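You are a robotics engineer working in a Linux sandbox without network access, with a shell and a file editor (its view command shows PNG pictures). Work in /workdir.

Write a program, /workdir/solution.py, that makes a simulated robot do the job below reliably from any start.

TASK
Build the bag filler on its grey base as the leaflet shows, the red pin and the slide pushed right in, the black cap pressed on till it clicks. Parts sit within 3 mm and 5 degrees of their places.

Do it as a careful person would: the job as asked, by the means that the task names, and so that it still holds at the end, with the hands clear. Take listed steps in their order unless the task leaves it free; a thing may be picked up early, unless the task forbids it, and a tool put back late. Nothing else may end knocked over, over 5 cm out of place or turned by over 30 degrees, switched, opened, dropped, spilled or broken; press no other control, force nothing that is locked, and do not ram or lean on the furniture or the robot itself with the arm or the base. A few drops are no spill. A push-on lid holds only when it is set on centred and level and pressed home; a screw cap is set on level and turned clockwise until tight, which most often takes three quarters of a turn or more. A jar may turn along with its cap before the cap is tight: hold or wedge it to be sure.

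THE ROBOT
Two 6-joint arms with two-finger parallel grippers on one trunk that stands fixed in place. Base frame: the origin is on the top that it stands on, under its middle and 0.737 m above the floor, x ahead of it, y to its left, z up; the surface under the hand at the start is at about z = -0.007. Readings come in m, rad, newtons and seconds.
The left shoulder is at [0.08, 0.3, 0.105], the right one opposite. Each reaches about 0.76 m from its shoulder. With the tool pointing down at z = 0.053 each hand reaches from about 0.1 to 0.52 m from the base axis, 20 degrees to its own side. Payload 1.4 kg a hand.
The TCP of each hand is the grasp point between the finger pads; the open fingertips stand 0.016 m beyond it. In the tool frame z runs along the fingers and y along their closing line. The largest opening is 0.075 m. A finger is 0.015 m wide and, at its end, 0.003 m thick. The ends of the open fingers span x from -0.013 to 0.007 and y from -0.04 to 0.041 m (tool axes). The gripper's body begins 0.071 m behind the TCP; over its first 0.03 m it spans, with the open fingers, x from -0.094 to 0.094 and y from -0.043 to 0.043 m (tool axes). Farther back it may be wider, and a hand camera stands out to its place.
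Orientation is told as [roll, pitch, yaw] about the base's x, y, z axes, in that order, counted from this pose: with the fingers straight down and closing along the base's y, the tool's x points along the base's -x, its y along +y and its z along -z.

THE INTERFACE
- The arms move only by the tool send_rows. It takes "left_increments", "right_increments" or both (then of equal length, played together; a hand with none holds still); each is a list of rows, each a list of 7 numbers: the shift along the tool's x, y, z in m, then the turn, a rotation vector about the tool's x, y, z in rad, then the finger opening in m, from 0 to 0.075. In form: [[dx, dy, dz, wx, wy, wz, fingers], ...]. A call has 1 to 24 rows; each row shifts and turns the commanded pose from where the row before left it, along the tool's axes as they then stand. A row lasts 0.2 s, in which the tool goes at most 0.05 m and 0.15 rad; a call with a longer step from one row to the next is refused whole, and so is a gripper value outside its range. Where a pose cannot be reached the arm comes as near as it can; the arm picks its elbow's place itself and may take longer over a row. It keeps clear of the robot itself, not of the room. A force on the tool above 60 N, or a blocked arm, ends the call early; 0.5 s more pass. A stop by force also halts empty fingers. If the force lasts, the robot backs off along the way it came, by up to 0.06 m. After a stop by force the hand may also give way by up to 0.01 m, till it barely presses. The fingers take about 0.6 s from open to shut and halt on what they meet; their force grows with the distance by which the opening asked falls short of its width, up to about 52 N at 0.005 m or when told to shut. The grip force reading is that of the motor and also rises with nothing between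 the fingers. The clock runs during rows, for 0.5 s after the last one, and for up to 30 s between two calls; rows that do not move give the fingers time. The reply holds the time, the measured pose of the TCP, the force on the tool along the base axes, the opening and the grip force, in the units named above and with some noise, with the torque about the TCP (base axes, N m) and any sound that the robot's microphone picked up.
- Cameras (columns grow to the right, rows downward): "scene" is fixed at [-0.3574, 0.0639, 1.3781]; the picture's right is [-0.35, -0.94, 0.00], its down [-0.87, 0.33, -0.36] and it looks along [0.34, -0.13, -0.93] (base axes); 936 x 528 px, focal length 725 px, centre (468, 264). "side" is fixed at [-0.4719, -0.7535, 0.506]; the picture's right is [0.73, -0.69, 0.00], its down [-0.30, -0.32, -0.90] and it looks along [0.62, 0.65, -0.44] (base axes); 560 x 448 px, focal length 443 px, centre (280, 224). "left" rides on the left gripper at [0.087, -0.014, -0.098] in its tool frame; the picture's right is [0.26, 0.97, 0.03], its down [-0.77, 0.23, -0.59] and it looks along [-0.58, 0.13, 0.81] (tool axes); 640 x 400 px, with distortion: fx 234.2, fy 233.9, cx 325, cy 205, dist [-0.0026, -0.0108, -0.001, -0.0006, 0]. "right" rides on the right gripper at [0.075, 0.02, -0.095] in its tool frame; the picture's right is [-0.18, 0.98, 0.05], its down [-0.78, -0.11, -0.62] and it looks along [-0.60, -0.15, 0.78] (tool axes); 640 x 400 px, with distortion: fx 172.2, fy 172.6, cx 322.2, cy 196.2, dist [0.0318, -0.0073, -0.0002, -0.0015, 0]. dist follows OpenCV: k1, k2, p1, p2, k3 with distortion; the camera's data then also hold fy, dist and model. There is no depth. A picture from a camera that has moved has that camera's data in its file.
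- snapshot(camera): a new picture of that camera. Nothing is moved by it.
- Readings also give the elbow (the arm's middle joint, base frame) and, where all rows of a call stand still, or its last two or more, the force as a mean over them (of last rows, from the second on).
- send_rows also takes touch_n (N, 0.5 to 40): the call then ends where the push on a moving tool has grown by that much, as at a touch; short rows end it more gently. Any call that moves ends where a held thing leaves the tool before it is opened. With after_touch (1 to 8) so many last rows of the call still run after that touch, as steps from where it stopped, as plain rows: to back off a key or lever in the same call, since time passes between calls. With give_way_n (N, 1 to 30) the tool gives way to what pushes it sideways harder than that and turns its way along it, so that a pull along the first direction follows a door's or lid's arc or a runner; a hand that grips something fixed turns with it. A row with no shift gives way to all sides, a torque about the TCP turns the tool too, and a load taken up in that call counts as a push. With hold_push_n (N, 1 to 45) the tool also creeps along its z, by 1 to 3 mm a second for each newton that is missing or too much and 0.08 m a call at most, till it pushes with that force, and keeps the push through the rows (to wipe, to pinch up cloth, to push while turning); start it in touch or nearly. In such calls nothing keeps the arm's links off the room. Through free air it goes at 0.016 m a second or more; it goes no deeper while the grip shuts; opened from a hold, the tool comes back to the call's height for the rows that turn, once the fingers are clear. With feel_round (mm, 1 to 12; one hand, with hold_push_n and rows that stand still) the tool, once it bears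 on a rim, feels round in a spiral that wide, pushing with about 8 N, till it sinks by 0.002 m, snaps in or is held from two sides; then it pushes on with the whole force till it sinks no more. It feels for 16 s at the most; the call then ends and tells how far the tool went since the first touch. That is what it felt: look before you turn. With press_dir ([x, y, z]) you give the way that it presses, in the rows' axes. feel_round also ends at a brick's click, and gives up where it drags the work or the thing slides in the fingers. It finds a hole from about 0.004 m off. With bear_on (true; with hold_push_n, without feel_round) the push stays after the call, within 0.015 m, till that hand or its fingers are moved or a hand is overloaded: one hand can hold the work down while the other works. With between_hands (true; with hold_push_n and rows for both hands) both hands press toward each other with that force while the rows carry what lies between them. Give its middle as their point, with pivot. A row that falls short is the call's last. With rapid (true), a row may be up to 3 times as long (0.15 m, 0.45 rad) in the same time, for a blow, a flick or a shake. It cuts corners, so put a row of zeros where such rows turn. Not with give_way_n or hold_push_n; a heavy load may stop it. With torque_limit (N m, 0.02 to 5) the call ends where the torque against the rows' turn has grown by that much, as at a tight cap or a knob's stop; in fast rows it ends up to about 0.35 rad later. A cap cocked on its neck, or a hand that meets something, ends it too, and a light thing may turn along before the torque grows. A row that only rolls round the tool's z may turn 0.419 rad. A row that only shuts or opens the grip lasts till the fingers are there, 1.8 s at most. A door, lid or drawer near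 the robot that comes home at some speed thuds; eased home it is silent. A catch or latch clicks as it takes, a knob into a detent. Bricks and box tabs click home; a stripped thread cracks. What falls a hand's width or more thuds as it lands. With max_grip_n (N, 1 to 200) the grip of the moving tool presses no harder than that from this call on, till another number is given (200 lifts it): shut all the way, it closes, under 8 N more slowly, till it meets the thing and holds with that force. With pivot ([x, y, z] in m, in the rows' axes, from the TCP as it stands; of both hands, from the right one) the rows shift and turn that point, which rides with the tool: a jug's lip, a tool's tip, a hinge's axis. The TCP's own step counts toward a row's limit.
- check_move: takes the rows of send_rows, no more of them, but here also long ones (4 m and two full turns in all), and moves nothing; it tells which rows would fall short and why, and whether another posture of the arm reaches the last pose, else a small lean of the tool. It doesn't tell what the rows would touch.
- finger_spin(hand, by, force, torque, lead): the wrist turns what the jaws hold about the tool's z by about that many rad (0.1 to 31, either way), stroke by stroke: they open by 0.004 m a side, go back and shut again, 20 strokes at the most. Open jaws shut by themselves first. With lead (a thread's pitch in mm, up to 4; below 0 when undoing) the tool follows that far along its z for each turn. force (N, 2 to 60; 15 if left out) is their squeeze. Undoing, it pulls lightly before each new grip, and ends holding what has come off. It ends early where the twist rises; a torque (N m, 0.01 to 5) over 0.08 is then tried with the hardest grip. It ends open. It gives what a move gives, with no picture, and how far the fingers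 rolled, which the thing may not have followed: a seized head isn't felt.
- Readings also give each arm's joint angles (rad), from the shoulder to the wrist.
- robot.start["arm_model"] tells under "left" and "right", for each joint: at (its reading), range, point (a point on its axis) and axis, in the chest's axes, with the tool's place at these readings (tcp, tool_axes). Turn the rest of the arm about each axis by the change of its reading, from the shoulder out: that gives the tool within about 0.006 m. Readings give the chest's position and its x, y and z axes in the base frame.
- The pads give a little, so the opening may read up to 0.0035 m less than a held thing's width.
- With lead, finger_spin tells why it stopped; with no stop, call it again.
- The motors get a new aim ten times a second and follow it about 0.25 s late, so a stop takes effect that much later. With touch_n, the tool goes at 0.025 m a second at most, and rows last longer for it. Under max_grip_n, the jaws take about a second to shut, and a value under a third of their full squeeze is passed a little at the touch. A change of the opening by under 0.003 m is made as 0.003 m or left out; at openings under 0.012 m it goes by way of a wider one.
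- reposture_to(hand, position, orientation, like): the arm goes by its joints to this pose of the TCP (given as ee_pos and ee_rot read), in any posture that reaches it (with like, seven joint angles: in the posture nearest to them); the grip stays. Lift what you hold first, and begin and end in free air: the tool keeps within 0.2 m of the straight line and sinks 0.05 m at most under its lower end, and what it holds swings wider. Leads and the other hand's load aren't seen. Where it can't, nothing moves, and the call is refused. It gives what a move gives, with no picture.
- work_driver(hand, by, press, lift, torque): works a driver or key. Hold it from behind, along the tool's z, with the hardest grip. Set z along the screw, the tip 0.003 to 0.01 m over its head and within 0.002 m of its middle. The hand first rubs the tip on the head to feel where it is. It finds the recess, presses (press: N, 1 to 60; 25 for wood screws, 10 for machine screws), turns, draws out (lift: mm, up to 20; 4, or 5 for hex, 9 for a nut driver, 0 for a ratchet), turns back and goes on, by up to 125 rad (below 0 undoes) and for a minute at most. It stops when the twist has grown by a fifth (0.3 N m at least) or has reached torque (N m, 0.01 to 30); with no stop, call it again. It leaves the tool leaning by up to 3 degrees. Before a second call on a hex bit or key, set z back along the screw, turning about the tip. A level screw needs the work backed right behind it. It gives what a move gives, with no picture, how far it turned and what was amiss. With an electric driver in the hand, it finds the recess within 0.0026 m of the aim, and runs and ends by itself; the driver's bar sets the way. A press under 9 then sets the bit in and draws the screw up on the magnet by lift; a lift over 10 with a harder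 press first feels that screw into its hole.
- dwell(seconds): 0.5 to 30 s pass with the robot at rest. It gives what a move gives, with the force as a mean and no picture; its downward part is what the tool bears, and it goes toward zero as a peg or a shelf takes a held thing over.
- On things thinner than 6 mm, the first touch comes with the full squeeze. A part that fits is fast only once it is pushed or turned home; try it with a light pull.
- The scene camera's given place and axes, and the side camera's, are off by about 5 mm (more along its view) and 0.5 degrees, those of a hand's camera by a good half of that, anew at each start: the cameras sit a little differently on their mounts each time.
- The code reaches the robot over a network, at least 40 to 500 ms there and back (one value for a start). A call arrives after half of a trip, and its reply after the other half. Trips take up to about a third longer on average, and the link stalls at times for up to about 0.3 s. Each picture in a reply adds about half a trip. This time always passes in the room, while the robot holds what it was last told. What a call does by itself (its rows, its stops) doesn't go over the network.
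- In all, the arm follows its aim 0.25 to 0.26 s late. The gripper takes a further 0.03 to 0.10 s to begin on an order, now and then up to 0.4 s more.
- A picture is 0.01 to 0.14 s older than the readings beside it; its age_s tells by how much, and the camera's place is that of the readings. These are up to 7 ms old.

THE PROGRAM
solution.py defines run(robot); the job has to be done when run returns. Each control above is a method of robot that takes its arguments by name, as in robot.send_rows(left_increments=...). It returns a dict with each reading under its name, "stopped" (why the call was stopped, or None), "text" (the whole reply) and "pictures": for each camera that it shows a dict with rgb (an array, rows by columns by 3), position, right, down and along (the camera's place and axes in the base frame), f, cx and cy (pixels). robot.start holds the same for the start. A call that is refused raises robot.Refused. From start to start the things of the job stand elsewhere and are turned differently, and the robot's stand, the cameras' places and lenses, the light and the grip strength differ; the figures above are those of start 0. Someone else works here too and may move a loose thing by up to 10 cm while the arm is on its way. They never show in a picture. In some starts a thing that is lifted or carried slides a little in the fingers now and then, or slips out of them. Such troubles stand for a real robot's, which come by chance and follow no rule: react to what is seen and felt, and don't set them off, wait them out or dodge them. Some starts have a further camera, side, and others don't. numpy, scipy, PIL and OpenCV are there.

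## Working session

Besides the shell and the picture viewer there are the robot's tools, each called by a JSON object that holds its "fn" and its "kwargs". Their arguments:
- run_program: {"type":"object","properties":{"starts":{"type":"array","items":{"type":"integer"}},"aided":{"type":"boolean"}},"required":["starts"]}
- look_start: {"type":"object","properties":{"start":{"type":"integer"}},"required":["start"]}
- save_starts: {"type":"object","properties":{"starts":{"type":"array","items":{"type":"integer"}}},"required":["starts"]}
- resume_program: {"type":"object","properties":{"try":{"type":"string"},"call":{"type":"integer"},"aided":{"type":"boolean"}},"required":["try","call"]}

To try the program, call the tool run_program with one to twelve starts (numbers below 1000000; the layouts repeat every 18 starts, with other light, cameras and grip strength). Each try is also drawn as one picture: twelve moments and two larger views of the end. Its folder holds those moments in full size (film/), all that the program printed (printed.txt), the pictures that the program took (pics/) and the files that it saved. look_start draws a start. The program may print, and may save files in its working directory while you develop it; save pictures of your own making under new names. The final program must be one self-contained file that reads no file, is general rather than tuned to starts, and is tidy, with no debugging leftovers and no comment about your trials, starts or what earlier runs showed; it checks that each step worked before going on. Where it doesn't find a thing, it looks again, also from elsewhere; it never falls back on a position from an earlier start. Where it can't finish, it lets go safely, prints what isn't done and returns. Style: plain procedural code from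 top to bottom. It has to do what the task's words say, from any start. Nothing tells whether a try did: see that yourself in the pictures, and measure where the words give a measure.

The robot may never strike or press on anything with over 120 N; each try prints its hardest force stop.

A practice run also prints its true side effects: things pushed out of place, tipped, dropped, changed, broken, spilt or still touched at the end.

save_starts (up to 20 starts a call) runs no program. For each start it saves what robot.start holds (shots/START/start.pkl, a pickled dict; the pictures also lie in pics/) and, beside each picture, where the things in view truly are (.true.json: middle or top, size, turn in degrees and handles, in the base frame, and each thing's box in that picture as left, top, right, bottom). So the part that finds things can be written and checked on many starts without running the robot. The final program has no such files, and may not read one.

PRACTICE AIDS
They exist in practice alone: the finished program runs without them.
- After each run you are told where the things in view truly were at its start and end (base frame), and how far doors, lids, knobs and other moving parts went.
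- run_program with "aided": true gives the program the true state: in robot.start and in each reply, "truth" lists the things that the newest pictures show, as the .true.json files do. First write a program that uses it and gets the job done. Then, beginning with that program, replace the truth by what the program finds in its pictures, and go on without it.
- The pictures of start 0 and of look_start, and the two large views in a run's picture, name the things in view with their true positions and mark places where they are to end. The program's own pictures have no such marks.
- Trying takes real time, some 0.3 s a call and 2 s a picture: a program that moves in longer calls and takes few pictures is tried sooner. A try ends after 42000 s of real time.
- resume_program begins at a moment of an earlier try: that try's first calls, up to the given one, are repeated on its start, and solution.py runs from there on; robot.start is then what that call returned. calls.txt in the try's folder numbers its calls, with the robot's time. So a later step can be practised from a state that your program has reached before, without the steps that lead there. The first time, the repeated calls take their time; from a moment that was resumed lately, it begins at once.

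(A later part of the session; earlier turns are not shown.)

```bash
cd /workdir/dev; wc -l $(for f in $(cat order.txt); do echo $f.py; done); cat p6_room.py p7_move.py
```

```text
    12 p0_head.py
   193 p1_solids.py
    82 p2_parts.py
    68 p3_arm.py
    50 p3a_cam.py
   187 p4_world.py
   152 p5_fit.py
   139 p6_room.py
   173 p7_move.py
    82 p8_look.py
   204 p9_grips.py
   201 p10_find.py
   139 p10b_survey.py
   342 p11_steps.py
    79 p12_main.py
  2103 total
# ---------------------------------------------------------------- room to move

def balls(radius, centres):
    return np.c_[np.array(centres, float), np.full(len(centres), radius)] * MM


LINK_BALLS = {1: balls(52, [(0, 0, z) for z in range(130, 280, 45)]),
              2: balls(48, [(x, 0, 55) for x in range(0, 250, 49)]),
              3: balls(46, [(35, 0, 10), (74, 0, 0), (74, 0, 50), (20, 0, 45)])}
PALM_BALLS = np.vstack([balls(20, [(x, y, -71) for x in (-80, -56, -32, -8) for y in (-27, 0, 27)]),
                        balls(36, [(-44, 0, z) for z in (-105, -130, -155)])])
BAY = solid([box(-900, -500, -900, 500, -50, 900), box(-900, 1200, 105, 500, -50, 900),
             box(590, 1200, -125, 105, -50, 280)], plain=True, spacing=100)
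TABLE = solid([box(-2000, 2000, -2000, 2000, -500, 0)], plain=True, spacing=500)


def hand_balls(world, hand, opening):
    """Balls that cover the gripper and its camera, in the tool's frame."""
    camera = apply(world["mount"][hand], np.array([(-4, 6, -18), (-4, 6, -3)]) * MM) / MM
    fingers = [FINGER[side]["skin"] / MM + [0, side * opening / MM / 2, 0] for side in FINGER]
    stalk = np.linspace(camera[0], (-11, 0, -135), 8)[1:]
    return np.vstack([PALM_BALLS, balls(16, camera), balls(11, stalk), balls(0, np.vstack(fingers))])


def held_by(world, hand):
    return next((name for name in BODY if world["parent"][name] == hand), None)


def surroundings(world, leave_out=()):
    """All that stands still, as (body, pose). The side wall of the leaflet's bay lies beyond all things."""
    things = placed(world, list(leave_out) + [held_by(world, hand) for hand in HANDS]) + STAND
    if known(world, "leaflet"):
        bay = where(world, "leaflet")
        middles = [apply(pose, body["middle"]) for body, pose in things]
        things.append((BAY, bay @ shift(min(0.0, apply(inv(bay), middles)[:, 0].min() + 0.41), 0, 0)))
    return things + [(TABLE, where(world, "table"))]


def other_arm(world, hand):
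    other = OTHER[hand]
    held = held_by(world, other)
    return (gripper(where(world, other), world["opening"][other]) + arm_links(world, other)
            + [(CAMERA, where(world, other + " camera"))] + ([(BODY[held], where(world, held))] if held else []))


def gaps(things, points, radii, far=0.05):
    """For each set of balls, the least gap to the things, up to far."""
    flat, reach = points.reshape(-1, 3), np.broadcast_to(radii, points.shape[:-1]).ravel()
    result, squares = np.full(len(flat), far), np.einsum("ij,ij->i", flat, flat)
    for body, pose in things:
        middle = apply(pose, body["middle"])
        near = np.flatnonzero(squares - 2 * flat @ middle + middle @ middle < (body["radius"] + reach + far) ** 2)
        if len(near):
            result[near] = np.minimum(result[near], distance(body, apply(inv(pose), flat[near])) - reach[near])
    return result.reshape(points.shape[:-1]).min(-1)


def floor_of(world):
    """The height that the hands keep over: that of the tallest thing whose place is in doubt."""
    tops = [BODY[name]["corners"][:, 2].max() for name in world["doubtful"]]
    if "base" in world["doubtful"]:
        tops += [apply(inv(where(world, "base")) @ where(world, name), BODY[name]["corners"])[:, 2].max() for name in world["built"]]
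    return where(world, "table")[2, 3] + max(tops, default=0.0)


def shoulder_room(world, hand, joints, carried):
    """For each row of joint angles, the least gap between the balls and the zones round the arms' feet and shoulders
    that the robot keeps out of. Each zone is what lies within a radius of a box."""
    links = link_poses(ROOT[hand], joints - joint_error(world, hand))
    zones = [(links[0], (8, 0, -3), (0, 27, 0), 41), (links[1], (0, 0, 22), (0, 0, 22), 51),
             (links[1], (0, 0, 132), (0, 0, 132), 42), (ROOT[OTHER[hand]], (0, 0, 0), (15, 15, 0), 55)]
    zones += [(ROOT[side], (0, 0, -63), (11, 85, 0), 35) for side in HANDS]
    result = np.inf
    for pose, middle, half, radius in zones:
        beyond = np.maximum(np.abs(apply(inv(pose) @ links[-1], carried[:, :3]) / MM - middle) - half, 0)
        result = np.minimum(result, (np.sqrt(np.einsum("...i,...i", beyond, beyond)) - radius) * MM - carried[:, 3])
    return result.min(1)


def room(world, hand, joints, carried, things, floor=-np.inf):
    """For each row of joint angles, the least gap between the things and the arm with the balls that it carries."""
    links = link_poses(root(world, hand), joints)
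    ends = apply(links[-1], carried[:, :3])
    points = np.concatenate([ends] + [apply(links[i], b[:, :3]) for i, b in LINK_BALLS.items()], 1)
    radii = np.concatenate([carried[:, 3]] + [b[:, 3] for b in LINK_BALLS.values()])
    return np.min([gaps(things, points, radii), shoulder_room(world, hand, joints, carried),
                   (ends[..., 2] - carried[:, 3]).min(1) - floor], 0)


def carried_by(world, hand, opening):
    carried, held = hand_balls(world, hand, opening), held_by(world, hand)
    if held:
        carried = np.vstack([carried, balls(0, apply(world["value"][held], BODY[held]["skin"]) / MM)])
    return carried


def densely(start, end, step=0.02):
    return np.linspace(start, end, int(np.abs(end - start).max() / step) + 2)


def route(world, hand, goal, opening):
    """Corners of a free way, in joint angles, from where the arm is to the goal; None if none is found."""
    ends = np.array([true_joints(world, hand), goal])
    carried = carried_by(world, hand, max(opening, world["opening"][hand]))
    things, floor = surroundings(world) + other_arm(world, hand), floor_of(world) + 0.02
    tight, places = room(world, hand, ends, carried, things, floor) - 1.5 * MM, tool_pose(root(world, hand), ends)[:, :3, 3]

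    def free(joints):
        away = np.linalg.norm(tool_pose(root(world, hand), joints)[:, None, :3, 3] - places, axis=2)
        return room(world, hand, joints, carried, things, floor) > np.minimum((tight + 0.12 * away).min(1), 0.018)

    if room(world, hand, ends, carried, things)[1] < -2.5 * MM:
        return None
    if free(densely(*ends, 0.04)).all():
        return ends
    for width in (0.5, 1.0, 1.5):
        share = np.clip(world["dice"].uniform(-0.4, 1.4, (160, 1)), 0, 1)
        detour = world["dice"].normal([0, -0.3, -0.15, 0.1, 0, 0], [0.2, 0.3, 0.3, 0.3, 0.2, 0.2], (160, 6))
        nodes = ends[0] + share * (ends[1] - ends[0]) + width * detour * world["dice"].uniform(0.3, 1, (160, 1))
        nodes = nodes[joint_room(nodes - joint_error(world, hand)) > 0.05]
        nodes = np.vstack([ends, nodes[free(nodes)]])
        lengths, checked = np.linalg.norm((nodes[:, None] - nodes) * [1, 1, 1, .6, .6, .3], axis=2) ** 1.3 + 0.1, set()
        for _ in range(120):
            before = dijkstra(lengths, indices=1, return_predecessors=True)[1]
            way = [0]
            while before[way[-1]] >= 0:
                way.append(before[way[-1]])
            if way[-1] != 1:
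                break
            for a, b in zip(way, way[1:]):
                if (a, b) not in checked and not free(densely(nodes[a], nodes[b], 0.04)).all():
                    lengths[a, b] = lengths[b, a] = np.inf
                    break
                checked.add((a, b))
            else:
                return nodes[way]
    return None


# ---------------------------------------------------------------- moving

PARKED = np.array([0.0, -0.6, 0.2, 1.4, 0.0, 0.0])
LOOKOUT = np.array([0.0, -0.2, 0.0, 1.47, 0.0, 0.0])
HIGH = 0.22
STIFFNESS = np.array([80.0, 80, 80, 10, 10, 10])
MOST_SAG = spread(12, 12, 15, 4.5, 4.5, 4.5)
SHAKE = np.radians([0.4, 0.8, -0.8, 0.8, -0.5, 0.5])
FADING = np.array([1.6, 1.3, 1.1, 0.9, 0.7, 0.5, 0.3, 0])


def take_in(world, reply):
    world["reply"] = reply
    world["clicks"] += any(sound in reply["text"] for sound in ("snap", "click"))
    for hand in HANDS:
        note_hand(world, hand, read_pose(reply, hand))
        world["opening"][hand] = reply[hand + "_opening"]


def check_holds(world):
    """Raises RuntimeError where fingers have shut on nothing because their part has slipped out."""
    for hand in HANDS:
        name = held_by(world, hand)
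        if name and world["opening"][hand] < 0.5 * world["held width"]:
            forget(world, name)
            world["doubtful"].add(name)
            raise RuntimeError(f"the {name} has slipped out of the fingers")


def aims_for(world, hand, joints, leads=0.0):
    """The poses to command for true joint angles, with these leads and the one that bears the held part."""
    held = held_by(world, hand)
    middle = apply(world["value"][held], BODY[held]["skin"].mean(0)) if held else np.zeros(3)
    leads = leads + torques_for(hand, joints, middle, UP * WEIGHT.get(held, 0)) / STIFFNESS
    return tool_pose(ROOT[hand], np.clip(joints - joint_error(world, hand) - droop(hand, joints) + leads, LOWEST, HIGHEST))


def shaking(sizes):
    """Leads that go to and fro from row to row, which keeps the joints from sticking."""
    return np.outer(sizes * (-1.0) ** np.arange(len(sizes)), SHAKE)


def sag(world, hand):
    """How far the commanded pose lies beyond the one that should hold the hand where it is."""
    return between(aims_for(world, hand, true_joints(world, hand)), world["aim"][hand])


def row_lengths(steps):
    return np.maximum(np.linalg.norm(steps[:, :3], axis=1) / 0.045, np.linalg.norm(steps[:, 3:], axis=1) / 0.135)


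def send(world, hand, aims, **options):
    """Commands the poses, one a row, with further rows where a step is too long. Gives what was amiss, or None."""
    before = np.concatenate([world["aim"][hand][None], aims[:-1]])
    steps = between(before, aims)
    counts = (row_lengths(steps) / 1.05).astype(int) + 1
    aims = np.concatenate([nudged(pose, step * np.arange(1, count + 1)[:, None] / count)
                           for pose, step, count in zip(before, steps, counts)])
    for first in range(0, len(aims), 24):
        poses = np.concatenate([world["aim"][hand][None], aims[first:first + 24]])
        rows = np.c_[between(np.eye(4), inv(poses[:-1]) @ poses[1:]), np.full(len(poses) - 1, world["jaws"][hand])]
        try:
            reply = world["robot"].send_rows(**{hand + "_increments": rows.tolist()}, **options)
        except world["robot"].Refused:
            return "refused"
        take_in(world, reply)
        amiss = reply["stopped"] or ("out of reach" if "out of reach" in reply["text"] else None)
        world["aim"][hand] = world["read"][hand] if amiss else poses[-1]
        check_holds(world)
        if amiss:
            return amiss
    return None


def paced(world, hand, legs, pace):
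    """The poses to command, row by row, for legs that are dense lists of true joint angles. Rests between legs."""
    aims, last = [], world["aim"][hand]
    for leg in legs:
        poses = np.concatenate([last[None], aims_for(world, hand, leg)])
        steps = between(poses[:-1], poses[1:])
        lengths = row_lengths(steps)
        ends = np.cumsum(lengths + 1e-9)
        stops = np.linspace(0, ends[-1], int(ends[-1] / pace) + 2)[1:]
        index = np.minimum(np.searchsorted(ends, stops), len(ends) - 1)
        share = 1 - (ends[index] - stops) / (lengths[index] + 1e-9)
        aims += [last] * bool(aims) + list(nudged(poses[index], steps[index] * share[:, None]))
        last = aims[-1]
    return np.array(aims)


def straight(world, hand, end):
    """Joint angles along the tool's straight way to a pose."""
    start = where(world, hand)
    return joints_for(root(world, hand), nudged(start, np.linspace(0, 1, 25)[1:, None] * between(start, end)))


def reachable(world, hand, joints, spare=0.0):
    return joint_room(joints - joint_error(world, hand)) > spare


def missed_by(world, hand, pose):
    """How far the hand is from the pose, with a degree counted as a millimetre and a half."""
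    miss = between(where(world, hand), pose)
    return np.linalg.norm(miss * [1, 1, 1, 0.085, 0.085, 0.085])


def glide(world, hand, pose, within=1.5 * MM, pace=0.5):
    """Goes straight to the pose and settles there with a fading shake, making up for the sag. Tells whether it is there.

    The commanded pose is then reckoned without that sag, so that later moves make up for it too."""
    ahead = np.zeros(6)
    for count in range(1, 5):
        leg = straight(world, hand, pose)
        if not reachable(world, hand, leg).all():
            return False
        aims = np.concatenate([paced(world, hand, [leg], pace), aims_for(world, hand, leg[-1], shaking(FADING))])
        if send(world, hand, nudged(aims, ahead)):
            return False
        ahead += (np.clip(sag(world, hand), -MOST_SAG, MOST_SAG) - ahead) / np.sqrt(count)
        if missed_by(world, hand, pose) < within + MM * (count - 1):
            world["aim"][hand] = nudged(world["aim"][hand], -ahead)
            return True
    return False


def travel(world, hand, goal, opening=None):
    """Takes the arm round all obstacles to the joint angles. Tells whether it got there."""
    world["jaws"][hand] = world["jaws"][hand] if opening is None else opening
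    for _ in range(3):
        if (np.abs(sag(world, hand)) > MOST_SAG).any():
            world["aim"][hand] = nudged(world["aim"][hand], -sag(world, hand))
        corners = route(world, hand, goal, world["jaws"][hand])
        if corners is not None:
            legs = [densely(a, b) for a, b in zip(corners, corners[1:])]
            if not send(world, hand, paced(world, hand, legs, 1.0)):
                return True
    return False


def rise(world, hand):
    """Lifts the hand straight up over all loose things; it leans outward as far as the wrist needs."""
    start, joints = where(world, hand), true_joints(world, hand)
    lean = max(0.0, joints[1:4].sum() - 1.22) * np.array([np.sin(joints[0]), -np.cos(joints[0]), 0])
    return start[2, 3] > HIGH or glide(world, hand, nudged(start, np.r_[0, 0, HIGH - start[2, 3], lean]), 0.02)


def park(world, hand, names=()):
    """Folds the arm and swings it out of the other one's way to the work and to these things. Tells whether it did."""
    now = true_joints(world, hand)
    options = PARKED + np.outer(np.arange(-6, 7) * 0.3, np.eye(6)[0])
    busy = np.vstack([np.linspace(shoulder(OTHER[hand]), where(world, name)[:3, 3], 6) for name in ("base", *names)])
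    nearest = np.linalg.norm((tool_pose(root(world, hand), options)[:, None, :3, 3] - busy)[..., :2], axis=2).min(1)
    free = room(world, hand, options, carried_by(world, hand, 0.075), surroundings(world) + other_arm(world, hand))
    costs = 15 * np.maximum(0.33 - nearest, 0) + 200 * np.maximum(0.03 - free, 0) + 0.2 * np.abs(options[:, 0] - now[0])
    return any(np.abs(now - goal).max() < 0.1 or travel(world, hand, goal) for goal in options[np.argsort(costs)[:3]])


def set_jaws(world, hand, opening, **options):
    world["jaws"][hand] = opening
    send(world, hand, world["aim"][hand][None], **options)


def exert(world, hand, poses, forces=np.zeros(3), point=np.zeros(3), shake=0.0):
    """Commands true tool poses, one a row, with the lead that makes a point of the tool press with the forces.

    Gives what was amiss, or None."""
    joints = joints_for(root(world, hand), np.array(poses))
    if np.isnan(joints).any():
        return "out of reach"
    leads = torques_for(hand, joints, point, forces) / STIFFNESS + shaking(shake * np.ones(len(poses)))
    return send(world, hand, aims_for(world, hand, joints, leads))
```

```bash
cd /workdir/dev; cat p8_look.py p9_grips.py
```

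```text
# ---------------------------------------------------------------- looking

SHINY = ("dish", "cover")


def see(world, camera):
    view = {**view_of(world["robot"].snapshot(camera=camera)["pictures"][camera]), "camera": camera + " camera"}
    if camera in HANDS:
        note_hand(world, camera, view["pose"] @ inv(world["mount"][camera]))
    return {**view, "read": dict(world["read"])}


def unsure(world, name, slack, moved=np.zeros(3), about=None):
    """A copy of the world in which the thing has moved so far along its parent's axes, give or take the slack."""
    changed = at_readings(world, world["read"])
    changed["value"][name] = shift(moved) @ world["value"][name]
    doubt(changed, name, slack, about)
    return changed


def recognise(world, views, names, others=()):
    """Corrects the beliefs by the pictures if they show these things about where they should be. Tells whether.

    The others are worlds in which something has moved; one of them wins where it fits clearly better."""
    results, enough = [], 0.43 if names[0] in SHINY else 0.48
    for fitted in [world, *others]:
        matches = []
        for view in views:
            match, after = fit(at_readings(fitted, view["read"]), view, shapes_of(names))
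            matches.append(max(match, 0.3))
            fitted = after if match >= enough - 0.07 else fitted
        results.append((max(matches) >= enough, np.mean(matches) - 0.05 * bool(results), fitted))
    seen, _, fitted = max(results, key=lambda result: result[:2])
    if seen:
        world.update(at_readings(fitted, world["read"]))
    return seen


def see_work(world, view):
    """Finds what is built so far, which may have been shifted. Tells whether the picture shows it."""
    return recognise(world, [view], world["built"], [unsure(world, "base", spread(far, far, 0, 0, 0, 3)) for far in (6, 32)])


def viewpoint(world, hand, points, sides, far, avoid):
    """Joint angles from which the camera sees the points well, from about so far off toward one of the sides.

    Gives their cost too, which is inf where there are none."""
    dice, target, count = world["dice"], points.mean(0), 6000
    joints = dice.uniform([0, 0, 0, 0.1, -1.3, -1.7], [0, 0, 0, 1.9, 1.3, 1.7], (count, 6))
    joints[:, 0] = np.arctan2(*(target - shoulder(hand))[1::-1])
    axes, mount = tool_pose(root(world, hand), joints)[:, :3, :3], world["value"][hand + " camera"]
    rays = axes @ mount[:3, :3] @ unit(np.array([0, -0.3, 1]))
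    spans = far * np.exp(dice.uniform(-0.15, 1.0, count))
    joints = joints_for(root(world, hand), pose_of(axes, target - rays * spans[:, None] - axes @ mount[:3, 3]))
    costs = (8 * (1 - (-rays @ unit(np.array(sides, float)).T).max(1)) + 3 * np.abs(np.log(spans / far))
             + 0.12 * np.abs(joints - true_joints(world, hand)).sum(1))
    order = np.flatnonzero(reachable(world, hand, joints, 0.08))
    order, best = order[np.argsort(costs[order])], []
    things = surroundings(world) + other_arm(world, hand)
    while len(order) and len(best) < 30:
        some, order = order[:200], order[200:]
        best += list(some[room(world, hand, joints[some], carried_by(world, hand, 0.075), things + avoid, floor_of(world)) > 0.025][:40])
    for i in best:
        tool = tool_pose(root(world, hand), joints[i])
        eye = (tool @ mount)[:3, 3]
        costs[i] += 5 * (1 - unhidden(eye, points + 0.02 * unit(eye - points), things + gripper(tool, 0.075)).mean())
    return min([(costs[i], joints[i]) for i in best], key=lambda pair: pair[0], default=(np.inf, None))


def outline_of(world, name):
    return apply(where(world, name), thinned(BODY[name]["skin"], BODY[name]["radius"] / 2))


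def look_at(world, hands, points, sides, far, avoid=()):
    """A picture of the points by whichever of these hands is empty and can take it best, or None."""
    options = [(*viewpoint(world, hand, points, sides, far, list(avoid)), hand) for hand in hands if not held_by(world, hand)]
    for cost, joints, hand in sorted(options, key=lambda option: option[0]):
        if np.isfinite(cost) and travel(world, hand, joints, 0.075):
            return see(world, hand)
    return None


# ---------------------------------------------------------------- where each part goes and how it may be held

def about_z(count):
    return turn(2, np.arange(count) * 2 * np.pi / count)


def grips(point, heading, width, most, cost=0.0, best=0, frame=np.eye(4)):
    """Ways to pinch a point (mm), closing along a heading in the frame's xy plane, tilted by up to most degrees."""
    level = shift(np.array(point) * MM) @ frame @ turn(2, np.radians(heading - 90)) @ turn(1, np.pi)
    return [{"pose": level @ turn(2, flip) @ turn(1, np.radians(tilt)) @ shift(0, 0, -depth * MM), "width": width * MM,
             "opening": min(75, width + spare) * MM, "cost": cost + extra + ((abs(tilt) - best) / 45) ** 2}
            for flip in (0, np.pi) for tilt in range(-most, most + 1, 8)
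            for depth, spare, extra in ((8, 22, 0), (8, 13, 0.2), (11, 10, 0.7))]


def place(parent, origin, depth, symmetry, holds, axes=np.eye(4), way=UP, tip=0, lean=0, reach=0,
          sides=((1, 1, 0), (1, -1, 0), (-1, 1, 0), (-1, -1, 0)), push=((0, 0, 0), DOWN, 0), shorts=(0,)):
    """A part's pose on its parent and how it gets there; mm, degrees and newtons.

    It comes in against the way, over the depth. Its leading end lies at the height tip and enters leaning toward one
    of the sides, where its edge has that reach (below 0 for a sleeve). It is let go short of its place, by as little of
    the shorts as there is room for, and then pushed home: at a point, in a direction and with a force."""
    return {"parent": parent, "pose": shift(np.array(origin) * MM) @ axes, "depth": depth * MM, "way": np.array(way),
            "turns": about_z(symmetry), "grips": sum(holds, []), "tip": UP * tip * MM, "lean": np.radians(lean),
            "reach": reach * MM, "sides": unit(np.array(sides, float)), "button": np.array(push[0]) * MM,
            "push": np.array(push[1], float), "force": push[2], "shorts": shift(-np.outer(shorts, push[1]) * MM)}


PARTS = {
    "dish": place("base", (20, -42, 12), 3.3, 2, [grips((x, 0, 15), 90, 56, 48, abs(x) / 40) for x in (0, -22, 22)]
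                  + [grips((44.5, 0, 15), 0, 1, 48, 1.2), grips((0, 27.5, 15), 90, 1, 48, 1.2)], lean=4, reach=48),
    "column": place("base", (-55, 35, 12), 48, 2,
                    [grips((0, 0, 132), heading, 20, 80, best=25) for heading in (0, 90)]
                    + [grips((0, 0, 80), heading, 20, 96, 0.3, best=60) for heading in (0, 90)], lean=6, reach=14),
    "pin": place("base", (-55, 3.7, 34), 39, 36,
                 [grips((0, 0, z), 0, 18, 72, cost, 25, turn(0, np.pi / 2)) for z, cost in ((6, 0), (3, 0.2))],
                 turn(0, -np.pi / 2), (0, -1, 0), tip=54, push=((0, 0, 0), UP, 2), shorts=(3, 6, 9, 12, 16, 20)),
    "head": place("column", (0, 0, 85), 51, 1,
                  [grips((0, 0, 62), 0, 30.8, 48), grips((0, 0, 48), 90, 30.8, 56, 0.5)]
                  + [grips((46.5, y, 45), 0, 7.7, 48, 1.5) for y in (-27, 27)] + [grips((104.2, -20, 45), 0, 7.7, 48, 2)],
                  tip=22.2, lean=6, reach=-14),
    "cap": place("column", (0, 0, 158), 10, 24, [grips((0, 0, 12), 90, 28, 48)], lean=6, reach=-6,
                 push=((0, 0, 14), DOWN, 48)),
    "spout": place("head", (75.3, -77.2, -27), 34, 24, [grips((0, 0, 46), 90, 54, 56)], lean=3, reach=16),
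    "slide": place("head", (75.3, 0.6, 31.8), 20.7, 1, [grips((0, -51, 33), 90, 11, 48), grips((0, -51, 33), 0, 26.6, 48, 0.5)],
                   lean=4, reach=24, sides=((1, 0, 0), (-1, 0, 0)), push=((0, -57, 25), (0, 1, 0), 3), shorts=(5,)),
    "cover": place("head", (75.3, 0, 52.5), 11.5, 2, [grips((0, 0, 17.5), heading, 47.2, 48) for heading in range(0, 180, 20)]),
    "hopper": place("cover", (0, 0, 5.1), 17, 24, [grips((46.6, 0, 76), 0, 3, 56)], lean=3, reach=20),
    "lid": place("hopper", (0, 0, 78), 6, 24, [grips((0, 0, 22), 90, 20, 48)], lean=2, reach=43),
}
RETREAT = shift(np.outer([0, 0.015, 0.045], DOWN))
BACK = RETREAT[-1]
HOVER = 0.02


def symmetry(name):
    return 4 if name == "column" else len(PARTS[name]["turns"]) if name in PARTS else 1


def rest_poses(name):
    """The ways in which the thing can lie on a level top, the upright one first."""
    body = BODY[name]
    if name not in PARTS:
        return [np.eye(4)]
    middle, downs = body["inside"].mean(0), [DOWN]
    faces = ConvexHull(body["corners"]).equations
    heights = -faces @ np.r_[middle, 1]
    for down, height in sorted(zip(faces[:, :3], heights), key=lambda face: face[1]):
        rocked = unit(down + 0.15 * unit(np.cross(down, np.random.default_rng(0).normal(size=(40, 3)))))
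        steady_there = (((body["corners"] - middle) @ rocked.T).max(0) > height - 0.25 * MM).all()
        if steady_there and (apply(about_z(symmetry(name)), np.array(downs)) @ down).max() < 0.97:
            downs.append(down)
    poses = [pose_of(Rotation.align_vectors([DOWN], [down])[0].as_matrix()) for down in downs]
    return [shift(0, 0, -apply(pose, body["corners"])[:, 2].min()) @ pose for pose in poses]


def goal_of(world, name):
    """Where the part belongs; a parent that is not built yet counts as built."""
    parent = PARTS[name]["parent"]
    below = where(world, parent) if parent in world["built"] else goal_of(world, parent)
    return below @ PARTS[name]["pose"]


def way_out(world, name):
    return where(world, "base")[:3, :3] @ PARTS[name]["way"]


def entries(world, name):
    """The poses in which the part may be let go at its place, the lifts that take it out of there, and their costs."""
    part, goal, way = PARTS[name], goal_of(world, name), way_out(world, name)
    poses = goal @ part["shorts"]
    out = (poses - goal)[:, :3, 3] @ way
    return poses, np.outer(part["depth"] - out + HOVER, way), (out / 0.011) ** 3


def usable_grips(world, hand, name, whim):
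    """The grips in which nothing but the pads touches the part.

    They cost more where the open fingers pass close by it, where the camera misses what lies before its leading end,
    and by chance, up to the whim."""
    part, body, result = PARTS[name], [(BODY[name], np.eye(4))], []
    view, before = view_of(world["robot"].start["pictures"][hand]), part["tip"] - 0.025 * part["way"] @ part["pose"][:3, :3]
    for grip in part["grips"]:
        shut, wide = (hand_balls(world, hand, opening) for opening in (grip["width"] + 5 * MM, grip["opening"]))
        beside = gaps(body, apply(grip["pose"] @ RETREAT, wide[:, :3]), wide[:, 3]).min()
        if beside > MM and gaps(body, apply(grip["pose"], shut[:, :3]), shut[:, 3]) > 0.3 * MM:
            sees = in_picture(view, project(view, apply(inv(grip["pose"] @ world["mount"][hand]), [before])))[0]
            cost = grip["cost"] + shortage(beside, 6 * MM) + 1.2 * (not sees) + world["dice"].uniform(0, whim)
            result.append({**grip, "hand": hand, "cost": cost})
    return result


def shortage(gap, ample):
    return np.maximum(1 - gap / ample, 0) ** 2


def tool_costs(world, grip, tools, lifts, things, spare, margin):
    """What it costs to work at each tool pose, and to draw back or to lift from there; inf without reach or room."""
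    hand, stages = grip["hand"], np.concatenate([tools @ RETREAT[:, None], [shift(lifts) @ tools]])
    joints = joints_for(root(world, hand), stages)
    slack, strain = joint_room(joints - joint_error(world, hand)).min(0), np.nan_to_num(joints[0] / [4, 3, 9, 9, 1.5, 3.5]) ** 2
    free = np.tile(np.where(slack > spare, 1.0, -1.0), (4, 1))
    wide, shut = (hand_balls(world, hand, grip[key]) for key in ("opening", "width"))
    for stage in (0, 2, 3, 1):
        left = free.min(0) > margin
        if left.any():
            free[stage, left] = room(world, hand, joints[stage, left], shut if stage == 3 else wide, things)
    costs = (strain.sum(1) + 3 * np.maximum(0.25 - slack, 0) + shortage(free[1::2].min(0), 0.012)
             + 1.5 * shortage(free.min(0), 0.005) + 4 * (free.min(0) < MM))
    return np.where(free.min(0) > margin, costs, np.inf)


def work_costs(world, name, holds, poses, lifts, spare=0.08, margin=MM):
    """What it costs to hold the part at the poses and move it by their lifts; by grip, pose and symmetric turn."""
    things, turns = surroundings(world, [name]), PARTS[name]["turns"]
    costs, kinds = np.zeros((len(holds), len(poses), len(turns))), [(grip["hand"], grip["opening"]) for grip in holds]
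    for kind in set(kinds):
        alike = [i for i in range(len(holds)) if kinds[i] == kind]
        for some in np.array_split(alike, min(len(alike), costs[alike].size // 4000 + 1)):
            tools = poses[:, None] @ turns @ np.array([holds[i]["pose"] for i in some])[:, None, None]
            moves = np.broadcast_to(np.reshape(lifts, (-1, 1, 3)), tools.shape[:3] + (3,))
            costs[some] = tool_costs(world, holds[some[0]], tools.reshape(-1, 4, 4), moves.reshape(-1, 3), things,
                                     spare, margin).reshape(tools.shape[:3])
    return costs


def free_spots(world, name):
    """Poses in which the part can be set down on free table between the arms, at all turns that differ."""
    body, things = BODY[name], surroundings(world, [name])[:-1]
    rest = rest_poses(name)[name in ("head", "pin")]
    spots = np.array([(x, y, 0) for x in np.arange(0.14, 0.47, 0.03) for y in np.arange(-0.21, 0.52, 0.03)])
    spots = spots[spots[:, 1] > world["rightmost"]]
    turns = turn(2, np.radians(np.arange(0, 359 / (len(PARTS[name]["turns"]) if name != "pin" else 1), 30)))
    poses = shift(spots)[:, None] @ turns @ shift(-apply(rest, body["middle"]) * [1, 1, 0]) @ rest
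    poses = where(world, "table") @ poses.reshape(-1, 4, 4)
    skin = apply(rest, np.vstack([body["skin"], body["inside"][:200]]))
    footprint = apply(inv(rest), thinned(np.vstack([skin, skin * [1, 1, 0]]), 0.015))
    poses = poses[gaps(things, apply(poses, footprint), 0.0) > 0.025]
    return poses[world["dice"].permutation(len(poses))[:100]]


def spot_costs(world, name, holds, costs, spots):
    """For each spot, the least cost of working there in one of the grips that have these costs already, and that grip."""
    order = np.argsort(costs + world["dice"].uniform(0, 1.5, len(costs)))[:np.isfinite(costs).sum()]
    order = order[:min(120, 900 // len(PARTS[name]["turns"]))]
    totals = work_costs(world, name, [holds[i] for i in order], spots, UP * 0.04).min(2) + costs[order, None]
    return totals.min(0), order[totals.argmin(0)]


def plan_carry(world, name, whim=0.0, shun=()):
    """The best way to take the part to its place, or to a spot from which a new grip can take it there.

    With points to shun, it is always a spot, far from them. Gives the cost, which is inf where there is no way, the
    grip, the symmetric turn of the part that goes with it, and the spot if there is one."""
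    holds = [grip for hand in HANDS for grip in usable_grips(world, hand, name, whim)]
    prices, (poses, lifts, outs) = np.array([grip["cost"] for grip in holds]), entries(world, name)
    lift = UP * 0.05 if world["parent"][name] == "table" else lifts[0]
    here = work_costs(world, name, holds, where(world, name)[None], lift, 0.06, -4 * MM)[:, 0]
    taking = here.min(1) + prices
    giving = 1.5 * ((work_costs(world, name, holds, poses, lifts).min(2) + outs).min(1) + prices)
    best, spots = (here.min(1) + giving).argmin(), free_spots(world, name)
    cost, stop = np.inf if len(shun) else here[best].min() + giving[best], []
    if cost > taking.min() + giving.min() + 3.5 and len(spots):
        first, firsts = spot_costs(world, name, holds, taking, spots)
        totals = first + spot_costs(world, name, holds, giving, spots)[0] + 3
        for point in shun:
            totals += 30 * shortage(np.linalg.norm(apply(spots, BODY[name]["corners"]) - point, axis=2).min(1), 0.15)
        if totals.min() < cost:
            cost, best, stop = totals.min(), firsts[totals.argmin()], [totals.argmin()]
    return {"cost": cost, "hand": holds[best]["hand"], "grip": holds[best], "lift": lift, "spots": spots[stop],
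            "twist": PARTS[name]["turns"][here[best].argmin()]}


def destination(world, name, plan, poses, lifts, prices=0):
    """The best of the poses for letting go of the part as it is now held, or None. Turns the part's frame to suit."""
    grip = {**plan["grip"], "pose": inv(world["value"][name])}
    costs = work_costs(world, name, [grip], poses, lifts, 0.02, -1.5 * MM)[0] + np.reshape(prices, (-1, 1))
    pose, twist = np.unravel_index(costs.argmin(), costs.shape)
    if not np.isfinite(costs.min()):
        return None
    world["value"][name] = world["value"][name] @ inv(PARTS[name]["turns"][twist])
    return poses[pose]
```

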